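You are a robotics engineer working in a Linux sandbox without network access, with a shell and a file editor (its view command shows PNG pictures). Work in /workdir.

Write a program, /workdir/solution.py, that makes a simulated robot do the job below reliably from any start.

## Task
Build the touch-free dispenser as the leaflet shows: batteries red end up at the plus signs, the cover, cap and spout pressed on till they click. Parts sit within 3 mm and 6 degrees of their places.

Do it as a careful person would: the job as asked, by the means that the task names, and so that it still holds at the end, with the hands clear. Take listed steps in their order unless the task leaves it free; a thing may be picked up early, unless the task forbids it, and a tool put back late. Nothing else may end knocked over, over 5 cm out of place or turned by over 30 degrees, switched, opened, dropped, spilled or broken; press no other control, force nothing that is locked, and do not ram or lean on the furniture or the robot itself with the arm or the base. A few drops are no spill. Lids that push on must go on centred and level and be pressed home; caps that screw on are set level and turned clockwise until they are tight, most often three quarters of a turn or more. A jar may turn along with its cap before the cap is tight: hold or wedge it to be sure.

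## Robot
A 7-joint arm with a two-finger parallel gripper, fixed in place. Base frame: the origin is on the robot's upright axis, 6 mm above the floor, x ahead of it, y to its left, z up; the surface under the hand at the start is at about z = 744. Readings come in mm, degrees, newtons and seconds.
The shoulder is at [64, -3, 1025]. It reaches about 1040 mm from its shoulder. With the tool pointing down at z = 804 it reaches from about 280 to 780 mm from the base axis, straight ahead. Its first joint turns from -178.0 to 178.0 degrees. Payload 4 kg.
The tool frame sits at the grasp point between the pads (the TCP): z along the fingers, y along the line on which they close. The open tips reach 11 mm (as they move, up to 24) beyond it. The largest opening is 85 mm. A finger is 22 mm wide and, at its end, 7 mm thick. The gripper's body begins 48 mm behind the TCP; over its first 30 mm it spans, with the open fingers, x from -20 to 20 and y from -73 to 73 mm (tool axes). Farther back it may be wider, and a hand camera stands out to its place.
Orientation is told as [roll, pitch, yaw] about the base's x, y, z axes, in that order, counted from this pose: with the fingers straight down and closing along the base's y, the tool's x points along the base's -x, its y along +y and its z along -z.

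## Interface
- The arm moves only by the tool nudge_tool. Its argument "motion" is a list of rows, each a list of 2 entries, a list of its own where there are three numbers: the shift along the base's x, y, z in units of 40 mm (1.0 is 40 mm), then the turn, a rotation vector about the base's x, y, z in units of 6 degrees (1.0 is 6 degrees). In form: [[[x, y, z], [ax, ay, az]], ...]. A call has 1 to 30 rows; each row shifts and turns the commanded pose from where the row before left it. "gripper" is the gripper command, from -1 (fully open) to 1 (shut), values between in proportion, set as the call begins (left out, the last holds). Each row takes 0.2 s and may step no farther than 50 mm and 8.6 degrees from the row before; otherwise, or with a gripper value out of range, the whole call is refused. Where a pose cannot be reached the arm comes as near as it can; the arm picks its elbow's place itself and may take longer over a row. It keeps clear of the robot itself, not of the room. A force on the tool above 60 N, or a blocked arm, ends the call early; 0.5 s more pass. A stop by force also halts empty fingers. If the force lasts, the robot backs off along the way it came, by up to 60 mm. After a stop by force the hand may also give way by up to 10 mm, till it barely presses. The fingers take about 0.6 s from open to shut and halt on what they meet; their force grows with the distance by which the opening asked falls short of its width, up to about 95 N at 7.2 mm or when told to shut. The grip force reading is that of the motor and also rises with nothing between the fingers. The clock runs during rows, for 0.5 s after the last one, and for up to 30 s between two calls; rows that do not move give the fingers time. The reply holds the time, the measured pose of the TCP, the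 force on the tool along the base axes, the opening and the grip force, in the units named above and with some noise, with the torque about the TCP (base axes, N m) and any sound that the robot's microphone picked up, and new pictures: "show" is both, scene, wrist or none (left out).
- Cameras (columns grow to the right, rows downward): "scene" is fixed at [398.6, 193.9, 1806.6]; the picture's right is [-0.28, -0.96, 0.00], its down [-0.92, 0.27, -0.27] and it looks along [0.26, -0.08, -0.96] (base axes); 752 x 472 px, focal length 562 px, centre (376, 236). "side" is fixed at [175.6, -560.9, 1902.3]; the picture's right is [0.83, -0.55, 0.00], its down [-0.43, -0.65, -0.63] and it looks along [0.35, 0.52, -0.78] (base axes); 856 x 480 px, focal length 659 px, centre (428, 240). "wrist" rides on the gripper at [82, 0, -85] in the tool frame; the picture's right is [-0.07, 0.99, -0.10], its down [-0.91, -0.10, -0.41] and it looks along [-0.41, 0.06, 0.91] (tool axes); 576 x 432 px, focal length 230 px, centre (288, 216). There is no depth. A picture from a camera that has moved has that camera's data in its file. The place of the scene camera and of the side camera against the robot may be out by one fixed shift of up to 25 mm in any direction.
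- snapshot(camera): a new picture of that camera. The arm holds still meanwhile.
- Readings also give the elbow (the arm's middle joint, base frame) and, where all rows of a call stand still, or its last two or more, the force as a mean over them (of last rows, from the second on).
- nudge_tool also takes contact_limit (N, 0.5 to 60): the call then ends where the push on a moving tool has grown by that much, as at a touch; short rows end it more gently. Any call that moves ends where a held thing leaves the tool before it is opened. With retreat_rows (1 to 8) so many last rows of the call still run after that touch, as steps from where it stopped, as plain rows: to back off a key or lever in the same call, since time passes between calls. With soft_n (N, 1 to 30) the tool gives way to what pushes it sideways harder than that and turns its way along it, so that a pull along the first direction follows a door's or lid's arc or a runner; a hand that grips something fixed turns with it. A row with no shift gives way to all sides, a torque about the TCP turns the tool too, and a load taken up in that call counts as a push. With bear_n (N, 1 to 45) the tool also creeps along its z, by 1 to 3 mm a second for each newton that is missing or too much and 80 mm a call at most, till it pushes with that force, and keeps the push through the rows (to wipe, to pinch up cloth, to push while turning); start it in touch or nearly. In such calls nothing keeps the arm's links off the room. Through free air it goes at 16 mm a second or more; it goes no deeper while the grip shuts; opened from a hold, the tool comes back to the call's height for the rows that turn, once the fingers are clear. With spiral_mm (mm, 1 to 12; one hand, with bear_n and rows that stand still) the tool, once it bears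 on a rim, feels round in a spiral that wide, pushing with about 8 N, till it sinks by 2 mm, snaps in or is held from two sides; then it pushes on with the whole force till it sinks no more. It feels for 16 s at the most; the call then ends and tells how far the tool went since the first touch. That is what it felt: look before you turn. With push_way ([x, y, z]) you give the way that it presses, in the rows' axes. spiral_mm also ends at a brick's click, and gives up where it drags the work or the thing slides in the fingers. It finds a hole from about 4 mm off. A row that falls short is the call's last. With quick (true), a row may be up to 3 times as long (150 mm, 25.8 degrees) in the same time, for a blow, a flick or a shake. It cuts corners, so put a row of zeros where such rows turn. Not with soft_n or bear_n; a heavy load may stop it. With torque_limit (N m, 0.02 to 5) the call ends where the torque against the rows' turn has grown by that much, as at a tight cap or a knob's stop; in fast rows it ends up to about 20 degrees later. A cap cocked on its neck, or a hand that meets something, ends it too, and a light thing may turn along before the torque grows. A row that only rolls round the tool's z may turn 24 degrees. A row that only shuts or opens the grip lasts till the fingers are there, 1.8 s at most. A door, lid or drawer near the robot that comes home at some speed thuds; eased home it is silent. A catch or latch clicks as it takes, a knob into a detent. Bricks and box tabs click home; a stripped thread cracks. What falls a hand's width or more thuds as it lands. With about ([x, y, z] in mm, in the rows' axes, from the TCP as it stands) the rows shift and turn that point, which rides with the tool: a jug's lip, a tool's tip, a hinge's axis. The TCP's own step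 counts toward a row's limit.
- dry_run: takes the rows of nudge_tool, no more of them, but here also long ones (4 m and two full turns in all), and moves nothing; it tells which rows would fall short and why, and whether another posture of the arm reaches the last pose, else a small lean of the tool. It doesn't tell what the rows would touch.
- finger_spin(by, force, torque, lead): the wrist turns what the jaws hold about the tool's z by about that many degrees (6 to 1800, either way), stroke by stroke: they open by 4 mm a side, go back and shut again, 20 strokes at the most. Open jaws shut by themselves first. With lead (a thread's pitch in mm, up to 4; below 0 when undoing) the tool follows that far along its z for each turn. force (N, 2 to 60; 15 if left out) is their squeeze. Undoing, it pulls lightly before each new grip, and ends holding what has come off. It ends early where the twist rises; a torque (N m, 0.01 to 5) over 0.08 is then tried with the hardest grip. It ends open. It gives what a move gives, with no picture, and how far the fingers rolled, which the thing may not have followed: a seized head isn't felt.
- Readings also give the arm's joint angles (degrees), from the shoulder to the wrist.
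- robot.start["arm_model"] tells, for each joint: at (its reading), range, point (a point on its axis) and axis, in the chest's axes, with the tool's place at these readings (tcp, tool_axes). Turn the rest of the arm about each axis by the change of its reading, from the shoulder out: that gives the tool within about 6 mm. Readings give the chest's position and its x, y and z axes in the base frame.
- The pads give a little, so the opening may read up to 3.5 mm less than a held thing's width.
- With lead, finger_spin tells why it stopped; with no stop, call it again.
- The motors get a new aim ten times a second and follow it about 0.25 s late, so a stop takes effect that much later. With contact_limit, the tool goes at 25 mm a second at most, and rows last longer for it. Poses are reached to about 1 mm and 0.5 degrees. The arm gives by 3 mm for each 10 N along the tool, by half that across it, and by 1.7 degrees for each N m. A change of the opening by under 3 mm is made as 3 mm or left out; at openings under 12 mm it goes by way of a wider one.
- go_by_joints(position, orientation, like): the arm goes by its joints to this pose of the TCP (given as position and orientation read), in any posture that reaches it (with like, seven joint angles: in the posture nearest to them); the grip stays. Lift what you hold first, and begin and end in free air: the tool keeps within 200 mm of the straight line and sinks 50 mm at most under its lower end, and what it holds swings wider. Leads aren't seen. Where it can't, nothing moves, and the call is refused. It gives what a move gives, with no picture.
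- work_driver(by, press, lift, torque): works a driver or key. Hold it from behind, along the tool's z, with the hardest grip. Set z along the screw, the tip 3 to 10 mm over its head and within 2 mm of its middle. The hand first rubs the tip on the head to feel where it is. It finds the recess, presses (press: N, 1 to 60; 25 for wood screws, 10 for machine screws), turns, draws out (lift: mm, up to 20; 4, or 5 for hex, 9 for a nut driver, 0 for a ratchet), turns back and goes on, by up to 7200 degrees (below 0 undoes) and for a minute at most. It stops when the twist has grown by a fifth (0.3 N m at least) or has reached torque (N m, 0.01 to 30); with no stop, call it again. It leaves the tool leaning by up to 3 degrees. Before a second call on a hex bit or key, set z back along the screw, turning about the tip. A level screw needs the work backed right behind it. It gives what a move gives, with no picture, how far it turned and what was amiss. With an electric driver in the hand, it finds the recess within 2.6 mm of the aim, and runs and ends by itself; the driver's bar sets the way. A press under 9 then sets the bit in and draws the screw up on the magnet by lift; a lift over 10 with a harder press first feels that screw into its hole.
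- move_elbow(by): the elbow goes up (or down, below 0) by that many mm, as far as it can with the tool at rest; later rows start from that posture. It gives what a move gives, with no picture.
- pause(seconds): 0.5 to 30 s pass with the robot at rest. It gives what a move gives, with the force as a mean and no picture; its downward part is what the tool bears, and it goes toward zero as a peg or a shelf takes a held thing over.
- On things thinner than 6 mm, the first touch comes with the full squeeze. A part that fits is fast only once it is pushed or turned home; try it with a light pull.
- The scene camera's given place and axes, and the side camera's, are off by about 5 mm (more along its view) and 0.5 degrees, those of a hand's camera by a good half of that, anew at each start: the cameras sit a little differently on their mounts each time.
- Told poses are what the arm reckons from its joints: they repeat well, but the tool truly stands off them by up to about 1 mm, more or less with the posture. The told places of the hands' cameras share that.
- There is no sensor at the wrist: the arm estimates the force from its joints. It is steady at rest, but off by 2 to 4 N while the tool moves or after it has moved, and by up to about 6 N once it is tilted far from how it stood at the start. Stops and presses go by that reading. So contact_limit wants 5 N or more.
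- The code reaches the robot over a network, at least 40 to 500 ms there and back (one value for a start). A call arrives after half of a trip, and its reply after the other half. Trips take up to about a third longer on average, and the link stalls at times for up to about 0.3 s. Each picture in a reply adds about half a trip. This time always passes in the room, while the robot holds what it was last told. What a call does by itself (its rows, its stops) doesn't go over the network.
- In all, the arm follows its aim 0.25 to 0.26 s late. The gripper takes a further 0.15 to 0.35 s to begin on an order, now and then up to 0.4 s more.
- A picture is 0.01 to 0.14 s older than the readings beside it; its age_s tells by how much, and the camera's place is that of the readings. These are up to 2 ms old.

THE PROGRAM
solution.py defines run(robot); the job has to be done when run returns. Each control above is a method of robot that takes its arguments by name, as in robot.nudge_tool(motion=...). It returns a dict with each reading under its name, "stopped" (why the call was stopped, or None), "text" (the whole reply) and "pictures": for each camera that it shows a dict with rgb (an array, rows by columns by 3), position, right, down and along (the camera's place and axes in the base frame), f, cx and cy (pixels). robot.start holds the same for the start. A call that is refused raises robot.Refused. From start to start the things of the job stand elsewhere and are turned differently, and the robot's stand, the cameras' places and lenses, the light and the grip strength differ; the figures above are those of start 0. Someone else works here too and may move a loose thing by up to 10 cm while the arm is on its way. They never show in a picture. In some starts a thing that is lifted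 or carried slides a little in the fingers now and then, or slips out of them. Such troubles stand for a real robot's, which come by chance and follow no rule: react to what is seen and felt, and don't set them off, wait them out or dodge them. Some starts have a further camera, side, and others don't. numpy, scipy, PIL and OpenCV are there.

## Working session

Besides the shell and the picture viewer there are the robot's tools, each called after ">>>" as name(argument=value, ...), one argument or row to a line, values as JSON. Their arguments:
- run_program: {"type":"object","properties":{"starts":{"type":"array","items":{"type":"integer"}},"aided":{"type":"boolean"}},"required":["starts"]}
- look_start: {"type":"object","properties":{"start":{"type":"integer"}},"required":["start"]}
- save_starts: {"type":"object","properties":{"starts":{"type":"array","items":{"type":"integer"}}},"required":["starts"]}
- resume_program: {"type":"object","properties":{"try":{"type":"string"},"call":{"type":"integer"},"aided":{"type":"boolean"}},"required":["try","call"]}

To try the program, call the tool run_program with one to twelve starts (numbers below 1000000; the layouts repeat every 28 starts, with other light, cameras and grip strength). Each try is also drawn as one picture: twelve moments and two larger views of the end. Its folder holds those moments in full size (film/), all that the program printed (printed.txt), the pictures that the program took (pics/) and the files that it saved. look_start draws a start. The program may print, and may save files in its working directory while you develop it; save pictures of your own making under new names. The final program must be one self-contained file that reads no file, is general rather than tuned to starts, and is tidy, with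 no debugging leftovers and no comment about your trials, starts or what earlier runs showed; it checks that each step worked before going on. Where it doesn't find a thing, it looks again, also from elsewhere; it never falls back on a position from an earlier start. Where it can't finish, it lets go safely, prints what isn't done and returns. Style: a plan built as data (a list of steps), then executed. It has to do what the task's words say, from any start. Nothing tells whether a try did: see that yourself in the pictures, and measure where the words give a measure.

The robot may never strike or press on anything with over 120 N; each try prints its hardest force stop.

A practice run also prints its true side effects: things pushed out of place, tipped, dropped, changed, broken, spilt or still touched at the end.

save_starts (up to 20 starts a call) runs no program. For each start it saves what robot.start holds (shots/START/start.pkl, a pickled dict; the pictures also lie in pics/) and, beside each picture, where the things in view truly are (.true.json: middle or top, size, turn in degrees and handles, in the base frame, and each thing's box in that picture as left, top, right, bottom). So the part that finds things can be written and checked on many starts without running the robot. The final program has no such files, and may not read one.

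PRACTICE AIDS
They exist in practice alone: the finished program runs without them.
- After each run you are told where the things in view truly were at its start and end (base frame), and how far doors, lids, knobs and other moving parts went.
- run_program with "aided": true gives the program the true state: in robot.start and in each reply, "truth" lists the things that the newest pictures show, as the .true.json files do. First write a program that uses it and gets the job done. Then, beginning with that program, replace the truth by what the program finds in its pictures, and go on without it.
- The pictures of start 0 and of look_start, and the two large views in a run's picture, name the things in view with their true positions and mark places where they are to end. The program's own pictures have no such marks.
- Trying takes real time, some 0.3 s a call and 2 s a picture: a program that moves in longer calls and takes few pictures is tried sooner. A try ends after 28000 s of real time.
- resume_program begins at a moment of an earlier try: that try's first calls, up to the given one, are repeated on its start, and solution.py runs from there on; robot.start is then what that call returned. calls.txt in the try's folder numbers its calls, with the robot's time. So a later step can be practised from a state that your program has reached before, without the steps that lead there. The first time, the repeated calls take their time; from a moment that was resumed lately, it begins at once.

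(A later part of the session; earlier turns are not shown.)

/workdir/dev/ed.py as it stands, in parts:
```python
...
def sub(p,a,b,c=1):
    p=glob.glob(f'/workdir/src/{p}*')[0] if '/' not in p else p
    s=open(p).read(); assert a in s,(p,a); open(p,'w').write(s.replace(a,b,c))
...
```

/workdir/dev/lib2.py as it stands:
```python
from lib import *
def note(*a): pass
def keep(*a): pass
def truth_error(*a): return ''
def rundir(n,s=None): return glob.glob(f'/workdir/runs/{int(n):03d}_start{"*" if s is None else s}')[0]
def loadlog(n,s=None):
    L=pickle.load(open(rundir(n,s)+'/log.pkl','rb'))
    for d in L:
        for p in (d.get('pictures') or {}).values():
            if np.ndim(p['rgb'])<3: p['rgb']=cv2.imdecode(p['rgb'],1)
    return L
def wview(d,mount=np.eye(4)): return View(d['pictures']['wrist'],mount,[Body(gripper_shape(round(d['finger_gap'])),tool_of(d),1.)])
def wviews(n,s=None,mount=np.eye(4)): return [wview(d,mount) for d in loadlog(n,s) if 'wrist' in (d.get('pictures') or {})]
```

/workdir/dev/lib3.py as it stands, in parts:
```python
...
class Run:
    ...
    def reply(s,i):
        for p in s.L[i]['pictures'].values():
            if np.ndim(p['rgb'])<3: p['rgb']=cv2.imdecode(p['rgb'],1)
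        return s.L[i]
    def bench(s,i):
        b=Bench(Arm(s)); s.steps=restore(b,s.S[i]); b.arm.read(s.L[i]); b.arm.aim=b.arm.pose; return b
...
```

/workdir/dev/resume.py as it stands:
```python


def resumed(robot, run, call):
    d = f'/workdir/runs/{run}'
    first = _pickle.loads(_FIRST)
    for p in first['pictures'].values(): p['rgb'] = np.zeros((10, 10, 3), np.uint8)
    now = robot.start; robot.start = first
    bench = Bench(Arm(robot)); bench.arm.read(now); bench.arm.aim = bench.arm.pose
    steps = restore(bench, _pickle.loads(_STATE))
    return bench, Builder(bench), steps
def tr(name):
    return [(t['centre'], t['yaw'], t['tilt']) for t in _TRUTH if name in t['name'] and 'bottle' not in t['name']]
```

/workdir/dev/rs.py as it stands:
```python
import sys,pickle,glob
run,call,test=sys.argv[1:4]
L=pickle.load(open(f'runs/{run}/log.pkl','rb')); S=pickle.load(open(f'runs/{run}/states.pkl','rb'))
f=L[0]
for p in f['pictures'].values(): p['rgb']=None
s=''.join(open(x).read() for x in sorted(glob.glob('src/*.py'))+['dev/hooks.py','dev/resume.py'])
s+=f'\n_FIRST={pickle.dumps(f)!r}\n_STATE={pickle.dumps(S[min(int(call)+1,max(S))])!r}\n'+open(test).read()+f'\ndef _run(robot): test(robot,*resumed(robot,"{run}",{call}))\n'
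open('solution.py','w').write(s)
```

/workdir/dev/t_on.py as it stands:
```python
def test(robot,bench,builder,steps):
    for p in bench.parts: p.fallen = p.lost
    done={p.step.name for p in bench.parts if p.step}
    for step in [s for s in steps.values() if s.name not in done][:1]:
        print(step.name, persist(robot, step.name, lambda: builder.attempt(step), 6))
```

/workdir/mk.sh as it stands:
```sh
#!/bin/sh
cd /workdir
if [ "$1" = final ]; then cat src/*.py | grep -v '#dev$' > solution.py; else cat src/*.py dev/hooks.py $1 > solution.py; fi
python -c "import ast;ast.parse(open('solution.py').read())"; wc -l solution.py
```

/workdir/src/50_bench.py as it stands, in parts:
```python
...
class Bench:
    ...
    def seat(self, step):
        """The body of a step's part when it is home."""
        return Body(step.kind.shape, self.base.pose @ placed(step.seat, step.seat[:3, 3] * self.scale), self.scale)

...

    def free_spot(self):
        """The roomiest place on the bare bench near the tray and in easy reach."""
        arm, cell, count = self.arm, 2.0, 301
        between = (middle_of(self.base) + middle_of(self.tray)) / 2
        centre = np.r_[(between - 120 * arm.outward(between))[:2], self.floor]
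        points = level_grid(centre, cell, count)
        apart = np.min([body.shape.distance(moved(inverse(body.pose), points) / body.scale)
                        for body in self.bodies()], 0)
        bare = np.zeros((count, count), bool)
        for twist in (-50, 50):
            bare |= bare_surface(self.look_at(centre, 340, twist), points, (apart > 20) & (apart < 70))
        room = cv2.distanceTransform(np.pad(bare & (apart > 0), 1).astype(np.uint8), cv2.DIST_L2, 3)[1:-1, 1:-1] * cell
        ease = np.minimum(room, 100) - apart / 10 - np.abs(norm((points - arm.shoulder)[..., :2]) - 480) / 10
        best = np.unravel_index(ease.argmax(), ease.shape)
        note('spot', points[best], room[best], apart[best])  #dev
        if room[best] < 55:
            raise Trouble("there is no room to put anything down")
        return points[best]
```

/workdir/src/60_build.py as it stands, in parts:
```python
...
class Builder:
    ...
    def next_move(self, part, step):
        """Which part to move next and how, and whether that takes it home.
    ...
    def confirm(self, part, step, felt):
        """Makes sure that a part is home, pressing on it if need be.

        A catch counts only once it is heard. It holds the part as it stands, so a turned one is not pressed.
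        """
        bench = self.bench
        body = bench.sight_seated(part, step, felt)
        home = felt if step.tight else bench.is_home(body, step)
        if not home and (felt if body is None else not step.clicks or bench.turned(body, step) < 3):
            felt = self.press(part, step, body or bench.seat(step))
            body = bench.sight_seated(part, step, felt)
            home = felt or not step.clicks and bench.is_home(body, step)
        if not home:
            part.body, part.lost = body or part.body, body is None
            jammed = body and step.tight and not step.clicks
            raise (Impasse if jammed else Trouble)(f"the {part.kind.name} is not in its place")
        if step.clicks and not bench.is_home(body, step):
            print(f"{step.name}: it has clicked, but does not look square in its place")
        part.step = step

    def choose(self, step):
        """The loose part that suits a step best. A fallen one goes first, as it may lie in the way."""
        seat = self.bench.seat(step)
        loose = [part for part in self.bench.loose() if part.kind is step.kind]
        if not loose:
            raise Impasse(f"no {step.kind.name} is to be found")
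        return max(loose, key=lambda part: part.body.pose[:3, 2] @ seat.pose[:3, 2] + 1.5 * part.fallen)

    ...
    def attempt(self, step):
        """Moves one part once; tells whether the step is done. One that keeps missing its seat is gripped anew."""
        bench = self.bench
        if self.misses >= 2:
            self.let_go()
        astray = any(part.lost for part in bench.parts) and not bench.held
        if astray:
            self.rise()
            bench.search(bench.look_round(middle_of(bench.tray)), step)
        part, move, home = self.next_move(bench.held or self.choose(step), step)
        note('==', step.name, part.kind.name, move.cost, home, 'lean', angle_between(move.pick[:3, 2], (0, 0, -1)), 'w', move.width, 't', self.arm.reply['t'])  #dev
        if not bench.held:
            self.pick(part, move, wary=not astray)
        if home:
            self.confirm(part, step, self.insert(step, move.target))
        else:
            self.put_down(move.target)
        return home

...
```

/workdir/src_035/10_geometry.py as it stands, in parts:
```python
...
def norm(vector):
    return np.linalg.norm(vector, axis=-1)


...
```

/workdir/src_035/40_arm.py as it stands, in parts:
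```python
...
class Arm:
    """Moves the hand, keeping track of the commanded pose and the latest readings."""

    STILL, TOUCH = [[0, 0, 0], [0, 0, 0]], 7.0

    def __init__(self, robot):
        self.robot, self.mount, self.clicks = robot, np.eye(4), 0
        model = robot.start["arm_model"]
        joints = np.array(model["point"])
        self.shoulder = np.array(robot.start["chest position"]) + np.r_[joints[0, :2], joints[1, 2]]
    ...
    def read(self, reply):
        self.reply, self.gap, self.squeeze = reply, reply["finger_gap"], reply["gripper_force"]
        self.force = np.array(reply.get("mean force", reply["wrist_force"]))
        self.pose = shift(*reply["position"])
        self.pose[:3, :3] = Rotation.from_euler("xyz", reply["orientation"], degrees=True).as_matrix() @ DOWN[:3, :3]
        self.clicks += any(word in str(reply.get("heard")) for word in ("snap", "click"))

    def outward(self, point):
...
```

```bash
cd /workdir && export OMP_NUM_THREADS=1 PYTHONPATH=$PYTHONPATH:dev; grep -o 'heard=.*' runs/*/notes.txt | sed 's/.*heard=//' | sort | uniq -c; grep -l 'heard=.*pop' runs/*/notes.txt; awk -F: '$1>=658 && $1<=674' runs/037_start135/notes.txt | cut -c1-140;  awk -F: '$1>=358 && $1<=376' runs/037_start135/notes.txt | grep -v seek| cut -c1-140; python - <<'E'
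from lib3 import *
r=Run(37,135)
for i in list(range(666,674))+list(range(366,376)):
    L=r.L[i]; print(i,L['t'],L['position'],L['orientation'],L['wrist_force'],L['ft_torque'],L['finger_gap'],L.get('heard'),{k:v for k,v in L['call'][1].items() if k not in('motion','show')})
E
```

```text
      1 pop
    197 snap
     32 thud
      1 thud, thud
runs/037_start135/notes.txt
658: in 0.38 of 16.50 True [-1.20 0.10 1.10] 1
659:  push [697.70 -259.00 899.50] [-1.50 0.10 4.50] 1
660:  push [697.80 -259.20 899.40] [-2.10 0.70 8.10] 1
661:  push [697.50 -259.30 899.30] [-1.40 0.30 11.30] 1
662:  push [697.70 -259.30 899.30] [-2.50 -0.10 14.80] 1
663:  push [697.80 -259.20 899.10] [-2.70 0.00 18.80] 1
664:  push [698.20 -259.50 899.30] [-4.50 0.90 22.10] 1
665:  push [698.20 -259.70 899.20] [-3.50 0.90 24.20] 1
666:  push [698.10 -259.60 899.20] [-2.60 -0.50 28.20] 1
667:  push [698.20 -259.60 899.10] [-3.60 -0.10 30.70] 1
668:  push [698.10 -259.70 898.90] [-2.90 0.40 33.40] 1
669:  push [698.30 -259.60 898.20] [-3.50 -0.10 35.80] 1
670:   >> heard=snap
670:  push [697.80 -259.30 891.80] [1.00 -1.60 32.80] 2
671:   >> heard=pop
674: seated 0.90 [0.75 -0.14 -0.06] [-1.18 -0.88 -0.01] T[0.8,0.2,-0.5] t0 True
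674:RESULT cap True
674:== spout spout 20.60 False lean 21.85 w 22.68 t 2234.50
358:== pump pump 0.71 True lean 1.52 w 32.68 t 1375.90
360: look 0.90 [0.22 -0.11 -0.01] T[0.6,-0.1,0.2] y0 t5 
363: look 0.91 [-0.14 -0.01 -0.16] T[0.7,-0.0,0.4] y1 t5 
364: down [0.07 -0.21 -0.09] False
365: grip 0.12 47.20 [-1.47 1.07 -1.13]
366: lift [-1.30 1.50 -7.30]
368: held 0.80 [0.15 -0.12 -0.47] [-0.09 -0.04 -0.10] T[0.7,0.5,-0.4] y0 t2 32.80
370: held 0.78 [0.14 -0.16 -0.41] [-0.09 -0.05 -0.08] T[0.4,0.2,0.4] y1 t2 32.80
370:LOW base 0.37
372: held 0.75 [0.06 -0.02 0.20] [0.02 -0.16 -0.04] T[0.6,0.3,0.0] y1 t4 32.80
372:LOW base 0.20
372:LOW base 0.21
372:LOW base 0.18
374: held 0.74 [0.36 0.06 0.16] [-0.11 -0.14 0.25] T[0.1,-0.5,-0.1] y1 t4 32.80
374:LOW base 0.23
374:LOW base 0.22
374:LOW base 0.16
375:   >> heard=thud
376: held 0.69 [-0.20 0.50 0.05] [0.28 -0.07 -1.29] T[0.1,-0.1,-0.6] y2 t4 32.80
376:TROUBLE the base is not where it was
376:== pump pump 1.63 True lean 0.92 w 32.68 t 1447.10
666 2224.6 [698.1, -259.6, 899.2] [-0.3, 6.7, 134.0] [-2.6, -0.5, 28.2] [0.01, -0.22, 0.25] 43.5 None {}
667 2225.7 [698.2, -259.6, 899.1] [-0.3, 6.8, 134.0] [-3.6, -0.1, 30.7] [-0.03, -0.17, 0.25] 43.5 None {}
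668 2226.7 [698.1, -259.7, 898.9] [-0.4, 7.1, 134.1] [-2.9, 0.4, 33.4] [-0.11, -0.19, 0.24] 43.5 None {}
669 2227.8 [698.3, -259.6, 898.2] [-0.2, 6.8, 134.2] [-3.5, -0.1, 35.8] [-0.19, -0.4, 0.24] 43.5 None {}
670 2228.8 [697.8, -259.3, 891.8] [-0.4, 5.9, 133.8] [1.0, -1.6, 32.8] [0.21, 0.0, 0.22] 43.5 snap {}
671 2230.7 [697.4, -259.4, 893.0] [-0.1, 5.9, 133.8] [-1.4, 0.2, 0.6] [-0.16, -0.23, 0.09] 43.5 pop {}
672 2231.9 [698.4, -259.3, 891.5] [-0.1, 5.9, 133.8] [-1.8, 0.3, -1.4] [-0.35, -0.2, 0.13] 51.2 None {'gripper': -0.19082175367153087}
673 2233.6 [694.7, -255.8, 936.7] [-0.1, 5.9, 133.8] [-1.5, 0.4, -1.5] [-0.06, -0.17, -0.19] 51.2 None {}
366 1421.0 [703.2, -208.4, 887.1] [-1.5, -0.9, 159.2] [-1.3, 1.5, -7.3] [-0.39, -0.31, 0.02] 32.8 None {}
367 1424.0 [698.2, -206.0, 912.8] [0.0, 5.8, 159.7] [-0.6, 0.7, -7.2] [-0.21, -0.16, 0.21] 32.8 None {}
368 1424.9 [698.6, -206.1, 913.0] [0.0, 5.9, 159.8] [0.3, 0.1, -7.3] [-0.19, -0.15, 0.15] 32.8 None {}
369 1426.6 [698.2, -204.8, 889.2] [-0.2, 6.1, 160.1] [-1.0, 1.0, -8.2] [-0.48, -0.27, 0.19] 32.8 None {}
370 1427.5 [697.8, -204.8, 888.6] [-0.1, 5.9, 160.1] [-0.2, 1.2, -7.9] [-0.43, -0.11, 0.16] 32.8 None {}
371 1431.2 [677.2, -203.0, 997.0] [-0.3, 0.4, 162.3] [-0.7, 0.8, -7.8] [-0.29, -0.18, 0.03] 32.8 None {}
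372 1432.1 [677.2, -203.0, 997.0] [-0.3, 0.4, 162.3] [-0.8, 0.8, -8.4] [-0.31, -0.19, 0.02] 32.8 None {}
373 1436.8 [683.6, -193.9, 1016.7] [0.0, -0.1, 92.4] [-0.1, 0.7, -8.5] [-0.45, 0.07, -0.12] 32.8 None {}
374 1437.7 [683.7, -194.7, 1016.0] [0.0, -0.1, 92.4] [-0.5, 0.0, -8.8] [-0.47, -0.01, -0.09] 32.8 None {}
375 1446.3 [683.2, -208.8, 1016.4] [0.9, 0.3, -128.3] [-1.3, 0.9, -0.2] [-0.2, -0.07, 0.05] 32.8 thud {}
```

```bash
cd /workdir && export OMP_NUM_THREADS=1 PYTHONPATH=$PYTHONPATH:dev; python - <<'E'
from ed import *
sub('40','''        self.clicks += any(word in str(reply.get("heard")) for word in ("snap", "click"))
''','''        heard = str(reply.get("heard"))
        self.clicks += ("snap" in heard or "click" in heard) - ("pop" in heard)
''')
sub('40','''    """Moves the hand, keeping track of the commanded pose and the latest readings."""''','''    """Moves the hand, keeping track of the commanded pose, the latest readings, and the clicks that no pop undid."""''')
sub('50','''    def free_spot(self):''','''    def is_wedged(self, body, step):
        """Whether a part sits so deep in a friction fit that the base would come along if it were lifted."""
        offset = (body.pose - self.seat(step).pose)[:3, 3]
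        return step.tight and not step.clicks and norm(offset[:2]) < 6 and offset[2] < step.tight * self.scale + 2

    def free_spot(self):''')
sub('60','''            jammed = body and step.tight and not step.clicks
''','''            jammed = body and bench.is_wedged(body, step)
''')
sub('60','''        part, move, home = self.next_move(bench.held or self.choose(step), step)
''','''        part = bench.held or self.choose(step)
        if not bench.held and bench.is_wedged(part.body, step):
            self.confirm(part, step, felt=False)
            return True
        part, move, home = self.next_move(part, step)
''')
E
./mk.sh; sed -n '/def attempt/,/def let_go/p' src/60_build.py; python dev/rs.py 037_start135 309 dev/t_on.py
```

```text
1905 solution.py
    def attempt(self, step):
        """Moves one part once; tells whether the step is done. One that keeps missing its seat is gripped anew."""
        bench = self.bench
        if self.misses >= 2:
            self.let_go()
        astray = any(part.lost for part in bench.parts) and not bench.held
        if astray:
            self.rise()
            bench.search(bench.look_round(middle_of(bench.tray)), step)
        part = bench.held or self.choose(step)
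        if not bench.held and bench.is_wedged(part.body, step):
            self.confirm(part, step, felt=False)
            return True
        part, move, home = self.next_move(part, step)
        note('==', step.name, part.kind.name, move.cost, home, 'lean', angle_between(move.pick[:3, 2], (0, 0, -1)), 'w', move.width, 't', self.arm.reply['t'])  #dev
        if not bench.held:
            self.pick(part, move, wary=not astray)
        if home:
            self.confirm(part, step, self.insert(step, move.target))
        else:
            self.put_down(move.target)
        return home

    def let_go(self):
```

>>> resume_program(
  try="037_start135",
  call=309,
)

```text
start 135: the program ran to its end; ended at 1465 s after 84 calls; force stops 0; side effects: none; picture: runs/038_start135/film.png
truly, at the start (base frame, mm): dispenser base middle [690.0, -203.0, 777.0], turned 70.0 degrees; battery middle [667.0, 165.0, 777.0], turned 1.0 degrees; battery middle [664.0, 131.0, 777.0], turned -124.0 degrees; battery middle [662.0, 96.0, 777.0], turned 38.0 degrees; battery middle [659.0, 61.0, 777.0], turned 20.0 degrees; drip grille middle [813.0, 53.0, 760.0], turned -58.0 degrees; pump cartridge middle [715.0, 70.0, 789.0], turned -54.0 degrees; soap tank middle [836.0, 147.0, 802.0], turned 62.0 degrees; tank strainer middle [657.0, 20.0, 772.0], turned -39.0 degrees; battery cover middle [731.0, 149.0, 759.0], turned -166.0 degrees; tank cap middle [707.0, -11.0, 765.0], turned 159.0 degrees; dispenser spout middle [807.0, -10.0, 786.0], turned -94.0 degrees
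truly, at the end (base frame, mm): dispenser base middle [689.0, -202.0, 777.0], turned 70.0 degrees; battery middle [603.0, -180.0, 792.0], turned 71.0 degrees; battery middle [615.0, -145.0, 792.0], turned -54.0 degrees; battery middle [596.0, -197.0, 792.0], turned 4.0 degrees; battery middle [608.0, -163.0, 792.0], turned -43.0 degrees; drip grille middle [813.0, 53.0, 760.0], turned -58.0 degrees; pump cartridge middle [702.0, -207.0, 807.0], turned 70.0 degrees; soap tank middle [836.0, 147.0, 802.0], turned 63.0 degrees; tank strainer middle [657.0, 20.0, 772.0], turned -39.0 degrees; battery cover middle [605.0, -172.0, 814.0], turned -110.0 degrees; tank cap middle [707.0, -11.0, 765.0], turned 159.0 degrees; dispenser spout middle [807.0, -10.0, 786.0], turned -94.0 degrees; dosing cup middle [872.0, -218.0, 772.0], turned -37.0 degrees; jar lid middle [665.0, -386.0, 776.0], turned -48.0 degrees; sponge middle [771.0, -369.0, 764.0]; travel jar middle [665.0, -386.0, 763.0], turned -48.0 degrees
truly, parts that move: white spray button slides from 0 (shut) to 5 (open) mm: -0 at the start, -0 to -0 on the way, -0 at the end; blue spray button slides from 0 (shut) to 5 (open) mm: -0 at the start, -0 to -0 on the way, -0 at the end; pump swivel turns from 0 (shut) to 360 (open) degrees: 0 at the start, 0 to 0 on the way, 0 at the end
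pump True
```

```bash
cd /workdir && cat > dev/t_pop.py <<'E'
def test(robot,bench,builder,steps):
    part=[p for p in bench.parts if p.kind.name=='cap'][0]; part.step=None; bench.held=None
    builder.confirm(part,steps['cap'],False); print('clicks',bench.arm.clicks)
E
python dev/rs.py 037_start135 673 dev/t_pop.py
```

```text
(no output)
```

>>> resume_program(
  try="037_start135",
  call=673,
)

```text
start 135: the program ran to its end; ended at 2260 s after 17 calls; force stops 0; side effects: none; picture: runs/039_start135/film.png
truly, at the start (base frame, mm): dispenser base middle [690.0, -203.0, 777.0], turned 70.0 degrees; battery middle [667.0, 165.0, 777.0], turned 1.0 degrees; battery middle [664.0, 131.0, 777.0], turned -124.0 degrees; battery middle [662.0, 96.0, 777.0], turned 38.0 degrees; battery middle [659.0, 61.0, 777.0], turned 20.0 degrees; drip grille middle [813.0, 53.0, 760.0], turned -58.0 degrees; pump cartridge middle [715.0, 70.0, 789.0], turned -54.0 degrees; soap tank middle [836.0, 147.0, 802.0], turned 62.0 degrees; tank strainer middle [657.0, 20.0, 772.0], turned -39.0 degrees; battery cover middle [731.0, 149.0, 759.0], turned -166.0 degrees; tank cap middle [707.0, -11.0, 765.0], turned 159.0 degrees; dispenser spout middle [807.0, -10.0, 786.0], turned -94.0 degrees
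truly, at the end (base frame, mm): dispenser base middle [734.0, -240.0, 777.0], turned 119.0 degrees; drip grille middle [797.0, -206.0, 762.0], turned -61.0 degrees; pump cartridge middle [745.0, -234.0, 807.0], turned 120.0 degrees; soap tank middle [698.0, -260.0, 833.0], turned 119.0 degrees; tank strainer middle [699.0, -261.0, 873.0], turned 11.0 degrees; battery cover middle [655.0, -284.0, 814.0], turned -61.0 degrees; tank cap middle [698.0, -260.0, 883.0], turned 70.0 degrees; dispenser spout middle [807.0, -10.0, 786.0], turned -94.0 degrees; jar lid middle [665.0, -386.0, 776.0], turned -48.0 degrees; sponge middle [771.0, -369.0, 764.0]; dosing cup middle [872.0, -218.0, 772.0], turned -37.0 degrees; bottle cap middle [778.0, -509.0, 829.0], turned -75.0 degrees; bottle cap middle [684.0, -526.0, 829.0], turned -34.0 degrees; medium travel bottle middle [778.0, -509.0, 790.0], turned -75.0 degrees; medium travel bottle middle [684.0, -526.0, 790.0], turned -34.0 degrees; funnel middle [866.0, -531.0, 784.0], turned 116.0 degrees
truly, parts that move: blue spray button slides from 0 (shut) to 5 (open) mm: -0 at the start, -0 to -0 on the way, -0 at the end; white spray button slides from 0 (shut) to 5 (open) mm: -0 at the start, -0 to -0 on the way, -0 at the end; soap pump slides from 0 (shut) to 11 (open) mm: -0 at the start, -0 to -0 on the way, -0 at the end; pump swivel turns from 0 (shut) to 360 (open) degrees: 0 at the start, 0 to 0 on the way, 0 at the end
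clicks 1
```

```bash
cd /workdir && ./mk.sh final && awk 'length>120' solution.py; ./mk.sh; grep -n '"pop"\|def is_wedged\|def follow_base' solution.py
```

```text
1822 solution.py
1905 solution.py
740:        self.clicks += ("snap" in heard or "click" in heard) - ("pop" in heard)
1244:    def follow_base(self, views):
1410:    def is_wedged(self, body, step):
```

>>> run_program(
  starts=[147,148,149,150,151,152,153,154,155,156,157,158],
)

```text
start 147: the program ran to its end; ended at 595 s after 306 calls; force stops 0; side effects: none; picture: runs/040_start147/film.png
truly, at the start (base frame, mm): dispenser base middle [627.0, 144.0, 772.0], turned -27.0 degrees; battery middle [478.0, 467.0, 773.0], turned -166.0 degrees; battery middle [487.0, 433.0, 773.0], turned -23.0 degrees; battery middle [496.0, 399.0, 773.0], turned -106.0 degrees; battery middle [482.0, 364.0, 773.0], turned 164.0 degrees; drip grille middle [667.0, 410.0, 755.0], turned -149.0 degrees; pump cartridge middle [572.0, 381.0, 784.0], turned 121.0 degrees; soap tank middle [638.0, 509.0, 798.0], turned 117.0 degrees; tank strainer middle [518.0, 329.0, 767.0], turned -95.0 degrees; battery cover middle [560.0, 443.0, 754.0], turned -23.0 degrees; tank cap middle [573.0, 310.0, 760.0], turned -167.0 degrees; dispenser spout middle [670.0, 348.0, 782.0], turned -75.0 degrees
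truly, at the end (base frame, mm): dispenser base middle [627.0, 144.0, 772.0], turned -27.0 degrees; battery middle [660.0, 229.0, 787.0], turned 167.0 degrees; battery middle [693.0, 213.0, 787.0], turned -50.0 degrees; battery middle [676.0, 221.0, 787.0], turned -87.0 degrees; battery middle [644.0, 238.0, 787.0], turned 138.0 degrees; drip grille middle [595.0, 80.0, 757.0], turned 153.0 degrees; pump cartridge middle [621.0, 132.0, 803.0], turned -27.0 degrees; soap tank middle [646.0, 181.0, 829.0], turned 153.0 degrees; tank strainer middle [646.0, 182.0, 869.0], turned -106.0 degrees; battery cover middle [668.0, 225.0, 810.0], turned -27.0 degrees; tank cap middle [646.0, 181.0, 880.0], turned 152.0 degrees; dispenser spout middle [609.0, 107.0, 864.0], turned -27.0 degrees; dispenser parts tray middle [584.0, 410.0, 756.0], turned -75.0 degrees
truly, parts that move: white spray button slides from 0 (shut) to 5 (open) mm: -0 at the start, -0 to -0 on the way, -0 at the end; blue spray button slides from 0 (shut) to 5 (open) mm: -0 at the start, -0 to -0 on the way, -0 at the end
The dispenser is built.

start 148: the program ran to its end; ended at 960 s after 389 calls; force stops 0; side effects: none; picture: runs/040_start148/film.png
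truly, at the start (base frame, mm): dispenser base middle [45.0, -546.0, 781.0], turned 162.0 degrees; battery middle [293.0, -534.0, 781.0], turned -15.0 degrees; battery middle [271.0, -570.0, 781.0], turned -91.0 degrees; battery middle [239.0, -585.0, 781.0], turned 154.0 degrees; battery middle [206.0, -599.0, 781.0], turned -166.0 degrees; drip grille middle [279.0, -755.0, 763.0], turned -33.0 degrees; pump cartridge middle [215.0, -646.0, 793.0], turned -90.0 degrees; soap tank middle [351.0, -696.0, 806.0], turned -44.0 degrees; tank strainer middle [146.0, -631.0, 775.0], turned -120.0 degrees; battery cover middle [288.0, -633.0, 762.0], turned 44.0 degrees; tank cap middle [167.0, -690.0, 768.0], turned 86.0 degrees; dispenser spout middle [213.0, -768.0, 790.0], turned -156.0 degrees; dispenser parts tray middle [263.0, -672.0, 764.0], turned -156.0 degrees
truly, at the end (base frame, mm): dispenser base middle [44.0, -546.0, 781.0], turned 162.0 degrees; battery middle [-12.0, -625.0, 796.0], turned -40.0 degrees; battery middle [24.0, -637.0, 796.0], turned -110.0 degrees; battery middle [5.0, -631.0, 796.0], turned -60.0 degrees; battery middle [43.0, -643.0, 796.0], turned -49.0 degrees; drip grille middle [67.0, -477.0, 765.0], turned 162.0 degrees; pump cartridge middle [49.0, -534.0, 812.0], turned 162.0 degrees; soap tank middle [32.0, -586.0, 838.0], turned -18.0 degrees; tank strainer middle [32.0, -587.0, 879.0], turned 42.0 degrees; battery cover middle [15.0, -634.0, 819.0], turned 162.0 degrees; tank cap middle [32.0, -586.0, 890.0], turned -97.0 degrees; dispenser spout middle [58.0, -508.0, 873.0], turned 162.0 degrees; dispenser parts tray middle [263.0, -672.0, 764.0], turned -156.0 degrees
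truly, parts that move: white spray button slides from 0 (shut) to 5 (open) mm: -0 at the start, -0 to -0 on the way, -0 at the end; blue spray button slides from 0 (shut) to 5 (open) mm: -0 at the start, -0 to -0 on the way, -0 at the end
spout: the spout does not go in
The dispenser is built.

start 149: the program ran to its end; ended at 710 s after 297 calls; force stops 0; side effects: none; picture: runs/040_start149/film.png
truly, at the start (base frame, mm): dispenser base middle [631.0, 199.0, 785.0], turned -65.0 degrees; battery middle [500.0, 504.0, 786.0], turned -64.0 degrees; battery middle [501.0, 469.0, 786.0], turned -35.0 degrees; battery middle [502.0, 435.0, 786.0], turned -130.0 degrees; battery middle [504.0, 400.0, 786.0], turned 126.0 degrees; drip grille middle [646.0, 408.0, 769.0], turned 40.0 degrees; pump cartridge middle [570.0, 398.0, 797.0], turned -85.0 degrees; soap tank middle [646.0, 491.0, 810.0], turned 118.0 degrees; tank strainer middle [505.0, 349.0, 780.0], turned 120.0 degrees; battery cover middle [565.0, 458.0, 767.0], turned -161.0 degrees; tank cap middle [574.0, 342.0, 774.0], turned 4.0 degrees; dispenser spout middle [658.0, 345.0, 795.0], turned -88.0 degrees; jar lid middle [571.0, -45.0, 785.0], turned -49.0 degrees; dispenser parts tray middle [590.0, 425.0, 769.0], turned -88.0 degrees; dosing cup middle [708.0, 115.0, 780.0], turned -44.0 degrees; travel jar middle [571.0, -45.0, 772.0], turned -49.0 degrees
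truly, at the end (base frame, mm): dispenser base middle [631.0, 200.0, 785.0], turned -66.0 degrees; battery middle [723.0, 211.0, 800.0], turned -130.0 degrees; battery middle [709.0, 245.0, 800.0], turned -55.0 degrees; battery middle [716.0, 228.0, 800.0], turned 30.0 degrees; battery middle [700.0, 261.0, 800.0], turned 165.0 degrees; drip grille middle [566.0, 171.0, 771.0], turned 114.0 degrees; pump cartridge middle [620.0, 194.0, 816.0], turned -66.0 degrees; soap tank middle [668.0, 216.0, 841.0], turned 114.0 degrees; tank strainer middle [668.0, 215.0, 881.0], turned -66.0 degrees; battery cover middle [712.0, 237.0, 823.0], turned 115.0 degrees; tank cap middle [668.0, 216.0, 891.0], turned 73.0 degrees; dispenser spout middle [595.0, 183.0, 875.0], turned -66.0 degrees; dispenser parts tray middle [589.0, 425.0, 769.0], turned -88.0 degrees
truly, parts that move: white spray button slides from 0 (shut) to 5 (open) mm: -0 at the start, -0 to -0 on the way, -0 at the end; blue spray button slides from 0 (shut) to 5 (open) mm: -0 at the start, -0 to -0 on the way, -0 at the end
The dispenser is built.

start 150: the program ran to its end; ended at 854 s after 387 calls; force stops 0; side effects: none; picture: runs/040_start150/film.png
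truly, at the start (base frame, mm): dispenser base middle [503.0, 102.0, 781.0], turned -109.0 degrees; battery middle [557.0, 389.0, 782.0], turned 33.0 degrees; battery middle [533.0, 354.0, 782.0], turned -22.0 degrees; battery middle [555.0, 317.0, 782.0], turned 43.0 degrees; battery middle [554.0, 282.0, 782.0], turned -142.0 degrees; drip grille middle [716.0, 275.0, 764.0], turned -102.0 degrees; pump cartridge middle [614.0, 293.0, 793.0], turned 34.0 degrees; soap tank middle [713.0, 384.0, 807.0], turned 8.0 degrees; tank strainer middle [541.0, 228.0, 776.0], turned -136.0 degrees; battery cover middle [628.0, 372.0, 763.0], turned 170.0 degrees; tank cap middle [605.0, 217.0, 769.0], turned 1.0 degrees; dispenser spout middle [709.0, 217.0, 791.0], turned -91.0 degrees; dispenser parts tray middle [644.0, 303.0, 765.0], turned -91.0 degrees
truly, at the end (base frame, mm): dispenser base middle [503.0, 102.0, 781.0], turned -109.0 degrees; battery middle [593.0, 80.0, 796.0], turned 103.0 degrees; battery middle [580.0, 46.0, 796.0], turned 48.0 degrees; battery middle [586.0, 63.0, 796.0], turned 177.0 degrees; battery middle [599.0, 99.0, 796.0], turned 123.0 degrees; drip grille middle [435.0, 127.0, 766.0], turned 71.0 degrees; pump cartridge middle [491.0, 107.0, 812.0], turned -109.0 degrees; soap tank middle [543.0, 89.0, 838.0], turned 71.0 degrees; tank strainer middle [544.0, 89.0, 879.0], turned -4.0 degrees; battery cover middle [590.0, 72.0, 819.0], turned -109.0 degrees; tank cap middle [543.0, 89.0, 890.0], turned -49.0 degrees; dispenser spout middle [465.0, 116.0, 873.0], turned -109.0 degrees; dispenser parts tray middle [644.0, 303.0, 765.0], turned -91.0 degrees; jar lid middle [595.0, -100.0, 780.0], turned -36.0 degrees
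truly, parts that move: white spray button slides from 0 (shut) to 5 (open) mm: -0 at the start, -0 to -0 on the way, -0 at the end; blue spray button slides from 0 (shut) to 5 (open) mm: -0 at the start, -0 to -0 on the way, -0 at the end
battery 1: the battery has shifted in the fingers
grille: the grille is not in the fingers
The dispenser is built.

start 151: the program ran to its end; ended at 709 s after 339 calls; force stops 0; side effects: none; picture: runs/040_start151/film.png
truly, at the start (base frame, mm): dispenser base middle [535.0, 59.0, 781.0], turned -51.0 degrees; battery middle [553.0, 427.0, 781.0], turned -174.0 degrees; battery middle [554.0, 396.0, 781.0], turned -49.0 degrees; battery middle [555.0, 364.0, 781.0], turned -23.0 degrees; battery middle [557.0, 332.0, 781.0], turned 7.0 degrees; drip grille middle [710.0, 348.0, 765.0], turned -63.0 degrees; pump cartridge middle [629.0, 322.0, 791.0], turned 75.0 degrees; soap tank middle [681.0, 407.0, 803.0], turned -143.0 degrees; tank strainer middle [543.0, 296.0, 776.0], turned -109.0 degrees; battery cover middle [593.0, 389.0, 764.0], turned 89.0 degrees; tank cap middle [614.0, 276.0, 770.0], turned 102.0 degrees; dispenser spout middle [698.0, 284.0, 789.0], turned -88.0 degrees
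truly, at the end (base frame, mm): dispenser base middle [535.0, 59.0, 781.0], turned -51.0 degrees; battery middle [615.0, 91.0, 794.0], turned 135.0 degrees; battery middle [594.0, 117.0, 794.0], turned -101.0 degrees; battery middle [603.0, 104.0, 794.0], turned -15.0 degrees; battery middle [583.0, 130.0, 794.0], turned -14.0 degrees; drip grille middle [485.0, 19.0, 767.0], turned 128.0 degrees; pump cartridge middle [526.0, 53.0, 808.0], turned -51.0 degrees; soap tank middle [564.0, 83.0, 831.0], turned 129.0 degrees; tank strainer middle [563.0, 83.0, 868.0], turned -129.0 degrees; battery cover middle [599.0, 110.0, 814.0], turned 129.0 degrees; tank cap middle [564.0, 83.0, 877.0], turned -39.0 degrees; dispenser spout middle [507.0, 37.0, 863.0], turned -51.0 degrees; dispenser parts tray middle [634.0, 355.0, 766.0], turned -88.0 degrees; jar lid middle [596.0, -135.0, 783.0], turned 47.0 degrees
truly, parts that move: white spray button slides from 0 (shut) to 5 (open) mm: -0 at the start, -0 to -0 on the way, -0 at the end; blue spray button slides from 0 (shut) to 5 (open) mm: -0 at the start, -0 to -0 on the way, -0 at the end; soap pump slides from 0 (shut) to 11 (open) mm: -0 at the start, -0 to -0 on the way, -0 at the end
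The dispenser is built.

start 152: the program ran to its end; ended at 697 s after 323 calls; force stops 0; side effects: none; picture: runs/040_start152/film.png
truly, at the start (base frame, mm): dispenser base middle [639.0, 129.0, 789.0], turned -95.0 degrees; battery middle [508.0, 419.0, 789.0], turned 23.0 degrees; battery middle [513.0, 384.0, 789.0], turned 68.0 degrees; battery middle [519.0, 348.0, 789.0], turned 103.0 degrees; battery middle [524.0, 312.0, 789.0], turned 81.0 degrees; drip grille middle [674.0, 345.0, 771.0], turned 156.0 degrees; pump cartridge middle [585.0, 326.0, 801.0], turned 71.0 degrees; soap tank middle [674.0, 440.0, 815.0], turned -164.0 degrees; tank strainer middle [537.0, 244.0, 783.0], turned -175.0 degrees; battery cover middle [588.0, 409.0, 770.0], turned 158.0 degrees; tank cap middle [596.0, 271.0, 776.0], turned 118.0 degrees; dispenser spout middle [690.0, 275.0, 798.0], turned -81.0 degrees
truly, at the end (base frame, mm): dispenser base middle [639.0, 129.0, 789.0], turned -95.0 degrees; battery middle [733.0, 130.0, 804.0], turned 138.0 degrees; battery middle [729.0, 93.0, 804.0], turned 154.0 degrees; battery middle [731.0, 111.0, 804.0], turned -113.0 degrees; battery middle [734.0, 150.0, 804.0], turned -59.0 degrees; drip grille middle [565.0, 135.0, 773.0], turned -95.0 degrees; pump cartridge middle [625.0, 130.0, 820.0], turned -95.0 degrees; soap tank middle [681.0, 126.0, 847.0], turned -95.0 degrees; tank strainer middle [681.0, 127.0, 888.0], turned -30.0 degrees; battery cover middle [731.0, 121.0, 827.0], turned -95.0 degrees; tank cap middle [681.0, 126.0, 899.0], turned -112.0 degrees; dispenser spout middle [597.0, 132.0, 882.0], turned -95.0 degrees; dispenser parts tray middle [610.0, 348.0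, 772.0], turned -82.0 degrees
truly, parts that move: white spray button slides from 0 (shut) to 5 (open) mm: -0 at the start, -0 to -0 on the way, -0 at the end; blue spray button slides from 0 (shut) to 5 (open) mm: -0 at the start, -0 to -0 on the way, -0 at the end
The dispenser is built.

start 153: the program ran to its end; ended at 605 s after 316 calls; force stops 0; side effects: none; picture: runs/040_start153/film.png
truly, at the start (base frame, mm): dispenser base middle [593.0, 25.0, 785.0], turned -103.0 degrees; battery middle [551.0, 355.0, 786.0], turned 20.0 degrees; battery middle [578.0, 304.0, 786.0], turned 55.0 degrees; battery middle [552.0, 295.0, 786.0], turned -176.0 degrees; battery middle [519.0, 278.0, 786.0], turned -87.0 degrees; drip grille middle [672.0, 222.0, 770.0], turned -48.0 degrees; pump cartridge middle [598.0, 228.0, 797.0], turned 65.0 degrees; soap tank middle [719.0, 285.0, 809.0], turned 128.0 degrees; tank strainer middle [505.0, 208.0, 780.0], turned -144.0 degrees; battery cover middle [624.0, 317.0, 768.0], turned -79.0 degrees; tank cap middle [573.0, 187.0, 774.0], turned -55.0 degrees; dispenser spout middle [657.0, 161.0, 794.0], turned -110.0 degrees; dispenser parts tray middle [625.0, 255.0, 770.0], turned -110.0 degrees; white spray button middle [735.0, 434.0, 867.0], slid to -0.0 (shut 0.0, open 5.0); spray hood middle [735.0, 434.0, 863.0], turned -69.0 degrees; spray top middle [735.0, 434.0, 810.0], turned -69.0 degrees
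truly, at the end (base frame, mm): dispenser base middle [593.0, 25.0, 785.0], turned -103.0 degrees; battery middle [678.0, 14.0, 799.0], turned 97.0 degrees; battery middle [670.0, -20.0, 799.0], turned 131.0 degrees; battery middle [682.0, 32.0, 799.0], turned -100.0 degrees; battery middle [674.0, -3.0, 799.0], turned 51.0 degrees; drip grille middle [528.0, 40.0, 771.0], turned -103.0 degrees; pump cartridge middle [581.0, 27.0, 814.0], turned -103.0 degrees; soap tank middle [630.0, 16.0, 838.0], turned 77.0 degrees; tank strainer middle [631.0, 16.0, 876.0], turned -7.0 degrees; battery cover middle [675.0, 6.0, 821.0], turned -103.0 degrees; tank cap middle [630.0, 16.0, 886.0], turned -8.0 degrees; dispenser spout middle [556.0, 33.0, 871.0], turned -103.0 degrees; dispenser parts tray middle [625.0, 255.0, 770.0], turned -110.0 degrees; jar lid middle [562.0, -168.0, 786.0], turned 50.0 degrees; travel jar middle [562.0, -168.0, 773.0], turned 50.0 degrees
truly, parts that move: white spray button slides from 0 (shut) to 5 (open) mm: -0 at the start, -0 to -0 on the way, -0 at the end; blue spray button slides from 0 (shut) to 5 (open) mm: -0 at the start, -0 to -0 on the way, -0 at the end
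The dispenser is built.

start 154: the program ran to its end; ended at 629 s after 305 calls; force stops 0; side effects: none; picture: runs/040_start154/film.png
truly, at the start (base frame, mm): dispenser base middle [678.0, 115.0, 784.0], turned -96.0 degrees; battery middle [546.0, 450.0, 784.0], turned -28.0 degrees; battery middle [572.0, 413.0, 784.0], turned -147.0 degrees; battery middle [571.0, 378.0, 785.0], turned -105.0 degrees; battery middle [571.0, 343.0, 785.0], turned -10.0 degrees; drip grille middle [715.0, 338.0, 767.0], turned 6.0 degrees; pump cartridge middle [616.0, 330.0, 796.0], turned 89.0 degrees; soap tank middle [740.0, 425.0, 810.0], turned -121.0 degrees; tank strainer middle [550.0, 296.0, 779.0], turned -54.0 degrees; battery cover middle [637.0, 395.0, 766.0], turned -156.0 degrees; tank cap middle [644.0, 282.0, 772.0], turned -96.0 degrees; dispenser spout middle [726.0, 280.0, 793.0], turned -91.0 degrees; jar lid middle [652.0, -78.0, 783.0], turned 58.0 degrees; travel jar middle [652.0, -78.0, 770.0], turned 58.0 degrees; bottle cap middle [669.0, -185.0, 835.0], turned -81.0 degrees
truly, at the end (base frame, mm): dispenser base middle [678.0, 114.0, 784.0], turned -96.0 degrees; battery middle [767.0, 77.0, 799.0], turned 87.0 degrees; battery middle [770.0, 114.0, 799.0], turned -108.0 degrees; battery middle [768.0, 96.0, 799.0], turned -80.0 degrees; battery middle [772.0, 133.0, 799.0], turned 31.0 degrees; drip grille middle [605.0, 121.0, 769.0], turned 84.0 degrees; pump cartridge middle [666.0, 116.0, 815.0], turned -96.0 degrees; soap tank middle [719.0, 110.0, 841.0], turned -96.0 degrees; tank strainer middle [719.0, 110.0, 882.0], turned 1.0 degrees; battery cover middle [769.0, 105.0, 822.0], turned -96.0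 degrees; tank cap middle [719.0, 110.0, 892.0], turned -42.0 degrees; dispenser spout middle [638.0, 119.0, 876.0], turned -96.0 degrees; jar lid middle [652.0, -78.0, 783.0], turned 58.0 degrees
truly, parts that move: white spray button slides from 0 (shut) to 5 (open) mm: -0 at the start, -0 to -0 on the way, -0 at the end; blue spray button slides from 0 (shut) to 5 (open) mm: -0 at the start, -0 to -0 on the way, -0 at the end
The dispenser is built.

start 155: the program ran to its end; ended at 855 s after 373 calls; force stops 0; side effects: none; picture: runs/040_start155/film.png
truly, at the start (base frame, mm): dispenser base middle [621.0, 76.0, 788.0], turned -99.0 degrees; battery middle [546.0, 388.0, 789.0], turned 77.0 degrees; battery middle [545.0, 352.0, 789.0], turned -87.0 degrees; battery middle [545.0, 317.0, 789.0], turned -59.0 degrees; battery middle [545.0, 281.0, 789.0], turned -78.0 degrees; drip grille middle [696.0, 288.0, 771.0], turned 16.0 degrees; pump cartridge middle [584.0, 279.0, 800.0], turned -4.0 degrees; soap tank middle [713.0, 365.0, 814.0], turned -9.0 degrees; tank strainer middle [531.0, 211.0, 783.0], turned 31.0 degrees; battery cover middle [600.0, 360.0, 770.0], turned -116.0 degrees; tank cap middle [602.0, 228.0, 776.0], turned -146.0 degrees; dispenser spout middle [700.0, 219.0, 798.0], turned -91.0 degrees; bottle cap middle [592.0, -257.0, 839.0], turned -48.0 degrees; jar lid middle [587.0, -115.0, 787.0], turned 21.0 degrees; travel jar middle [587.0, -115.0, 774.0], turned 21.0 degrees; medium travel bottle middle [592.0, -257.0, 801.0], turned -48.0 degrees
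truly, at the end (base frame, mm): dispenser base middle [621.0, 76.0, 788.0], turned -99.0 degrees; battery middle [707.0, 34.0, 803.0], turned 159.0 degrees; battery middle [712.0, 71.0, 803.0], turned -6.0 degrees; battery middle [710.0, 52.0, 803.0], turned 81.0 degrees; battery middle [716.0, 89.0, 803.0], turned 19.0 degrees; drip grille middle [549.0, 88.0, 773.0], turned -99.0 degrees; pump cartridge middle [608.0, 78.0, 819.0], turned -99.0 degrees; soap tank middle [662.0, 70.0, 845.0], turned 81.0 degrees; tank strainer middle [662.0, 70.0, 886.0], turned 171.0 degrees; battery cover middle [711.0, 62.0, 826.0], turned -99.0 degrees; tank cap middle [662.0, 70.0, 896.0], turned -21.0 degrees; dispenser spout middle [581.0, 83.0, 880.0], turned -99.0 degrees; jar lid middle [587.0, -115.0, 787.0], turned 21.0 degrees; dispenser parts tray middle [633.0, 303.0, 772.0], turned -91.0 degrees; travel jar middle [587.0, -115.0, 774.0], turned 21.0 degrees
truly, parts that move: white spray button slides from 0 (shut) to 5 (open) mm: -0 at the start, -0 to -0 on the way, -0 at the end; blue spray button slides from 0 (shut) to 5 (open) mm: -0 at the start, -0 to -0 on the way, -0 at the end
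grille: the grille is not where it was
The dispenser is built.

start 156: the program ran to its end; ended at 723 s after 326 calls; force stops 0; side effects: none; picture: runs/040_start156/film.png
truly, at the start (base frame, mm): dispenser base middle [613.0, 144.0, 774.0], turned 69.0 degrees; battery middle [545.0, 459.0, 774.0], turned 152.0 degrees; battery middle [550.0, 425.0, 774.0], turned -24.0 degrees; battery middle [556.0, 391.0, 774.0], turned 76.0 degrees; battery middle [561.0, 357.0, 774.0], turned 47.0 degrees; drip grille middle [711.0, 397.0, 757.0], turned -160.0 degrees; pump cartridge middle [626.0, 371.0, 785.0], turned -173.0 degrees; soap tank middle [694.0, 475.0, 798.0], turned -118.0 degrees; tank strainer middle [552.0, 300.0, 768.0], turned -130.0 degrees; battery cover middle [616.0, 426.0, 756.0], turned -147.0 degrees; tank cap middle [624.0, 315.0, 762.0], turned 72.0 degrees; dispenser spout middle [718.0, 322.0, 783.0], turned -81.0 degrees; bottle cap middle [622.0, -153.0, 826.0], turned -137.0 degrees; jar lid middle [607.0, -22.0, 774.0], turned 25.0 degrees; medium travel bottle middle [622.0, -153.0, 787.0], turned -137.0 degrees; travel jar middle [607.0, -22.0, 760.0], turned 25.0 degrees
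truly, at the end (base frame, mm): dispenser base middle [612.0, 143.0, 774.0], turned 69.0 degrees; battery middle [539.0, 201.0, 788.0], turned -139.0 degrees; battery middle [527.0, 167.0, 788.0], turned 45.0 degrees; battery middle [533.0, 183.0, 788.0], turned -156.0 degrees; battery middle [520.0, 150.0, 788.0], turned 25.0 degrees; drip grille middle [677.0, 118.0, 759.0], turned 69.0 degrees; pump cartridge middle [624.0, 139.0, 803.0], turned 70.0 degrees; soap tank middle [576.0, 158.0, 828.0], turned -111.0 degrees; tank strainer middle [576.0, 158.0, 868.0], turned -161.0 degrees; battery cover middle [530.0, 175.0, 810.0], turned -111.0 degrees; tank cap middle [576.0, 158.0, 878.0], turned 36.0 degrees; dispenser spout middle [649.0, 129.0, 862.0], turned 69.0 degrees; jar lid middle [607.0, -22.0, 774.0], turned 25.0 degrees; travel jar middle [607.0, -22.0, 760.0], turned 25.0 degrees; bottle cap middle [622.0, -153.0, 826.0], turned -137.0 degrees; sponge middle [690.0, -11.0, 761.0]
truly, parts that move: white spray button slides from 0 (shut) to 5 (open) mm: -0 at the start, -0 to -0 on the way, -0 at the end; blue spray button slides from 0 (shut) to 5 (open) mm: -0 at the start, -0 to -0 on the way, -0 at the end
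The dispenser is built.

start 157: the program ran to its end; ended at 633 s after 333 calls; force stops 0; side effects: none; picture: runs/040_start157/film.png
truly, at the start (base frame, mm): dispenser base middle [622.0, -29.0, 786.0], turned -107.0 degrees; battery middle [649.0, 310.0, 787.0], turned -12.0 degrees; battery middle [634.0, 279.0, 787.0], turned 68.0 degrees; battery middle [620.0, 249.0, 787.0], turned 13.0 degrees; battery middle [605.0, 218.0, 787.0], turned 145.0 degrees; drip grille middle [734.0, 164.0, 770.0], turned 115.0 degrees; pump cartridge middle [657.0, 183.0, 798.0], turned 176.0 degrees; soap tank middle [788.0, 223.0, 811.0], turned 130.0 degrees; tank strainer middle [566.0, 156.0, 781.0], turned -90.0 degrees; battery cover middle [687.0, 241.0, 769.0], turned -16.0 degrees; tank cap middle [631.0, 136.0, 775.0], turned 102.0 degrees; dispenser spout middle [715.0, 101.0, 795.0], turned -115.0 degrees; dispenser parts tray middle [691.0, 201.0, 770.0], turned -116.0 degrees
truly, at the end (base frame, mm): dispenser base middle [623.0, -30.0, 786.0], turned -108.0 degrees; battery middle [698.0, -82.0, 800.0], turned 56.0 degrees; battery middle [709.0, -48.0, 800.0], turned 141.0 degrees; battery middle [704.0, -65.0, 800.0], turned 141.0 degrees; battery middle [715.0, -31.0, 800.0], turned -83.0 degrees; drip grille middle [556.0, -9.0, 772.0], turned 72.0 degrees; pump cartridge middle [611.0, -26.0, 816.0], turned -108.0 degrees; soap tank middle [660.0, -42.0, 841.0], turned 72.0 degrees; tank strainer middle [661.0, -42.0, 880.0], turned 42.0 degrees; battery cover middle [706.0, -56.0, 823.0], turned 73.0 degrees; tank cap middle [660.0, -42.0, 890.0], turned 129.0 degrees; dispenser spout middle [586.0, -18.0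, 874.0], turned -107.0 degrees; dispenser parts tray middle [691.0, 201.0, 770.0], turned -116.0 degrees
truly, parts that move: white spray button slides from 0 (shut) to 5 (open) mm: -0 at the start, -0 to -0 on the way, -0 at the end; blue spray button slides from 0 (shut) to 5 (open) mm: -0 at the start, -0 to -0 on the way, -0 at the end
The dispenser is built.

start 158: the program ran to its end; ended at 760 s after 318 calls; force stops 0; side effects: none; picture: runs/040_start158/film.png
truly, at the start (base frame, mm): dispenser base middle [613.0, 75.0, 776.0], turned -87.0 degrees; battery middle [554.0, 350.0, 776.0], turned -141.0 degrees; battery middle [583.0, 318.0, 776.0], turned 7.0 degrees; battery middle [568.0, 273.0, 776.0], turned -8.0 degrees; battery middle [597.0, 253.0, 776.0], turned -27.0 degrees; drip grille middle [736.0, 279.0, 759.0], turned -177.0 degrees; pump cartridge middle [635.0, 253.0, 787.0], turned -79.0 degrees; soap tank middle [710.0, 367.0, 800.0], turned -121.0 degrees; tank strainer middle [606.0, 197.0, 770.0], turned 114.0 degrees; battery cover middle [625.0, 324.0, 758.0], turned -57.0 degrees; tank cap middle [666.0, 205.0, 764.0], turned -134.0 degrees; dispenser spout middle [752.0, 228.0, 784.0], turned -78.0 degrees
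truly, at the end (base frame, mm): dispenser base middle [613.0, 75.0, 776.0], turned -87.0 degrees; battery middle [701.0, 52.0, 789.0], turned 131.0 degrees; battery middle [699.0, 88.0, 789.0], turned -81.0 degrees; battery middle [699.0, 71.0, 789.0], turned 144.0 degrees; battery middle [698.0, 105.0, 789.0], turned 93.0 degrees; drip grille middle [546.0, 71.0, 761.0], turned -88.0 degrees; pump cartridge middle [602.0, 74.0, 804.0], turned -87.0 degrees; soap tank middle [652.0, 77.0, 829.0], turned -87.0 degrees; tank strainer middle [653.0, 77.0, 867.0], turned -83.0 degrees; battery cover middle [699.0, 79.0, 811.0], turned 93.0 degrees; tank cap middle [652.0, 77.0, 877.0], turned -114.0 degrees; dispenser spout middle [576.0, 73.0, 862.0], turned -87.0 degrees; dispenser parts tray middle [673.0, 292.0, 760.0], turned -78.0 degrees
truly, parts that move: white spray button slides from 0 (shut) to 5 (open) mm: -0 at the start, -0 to -0 on the way, -0 at the end; blue spray button slides from 0 (shut) to 5 (open) mm: -0 at the start, -0 to -0 on the way, -0 at the end
The dispenser is built.
```

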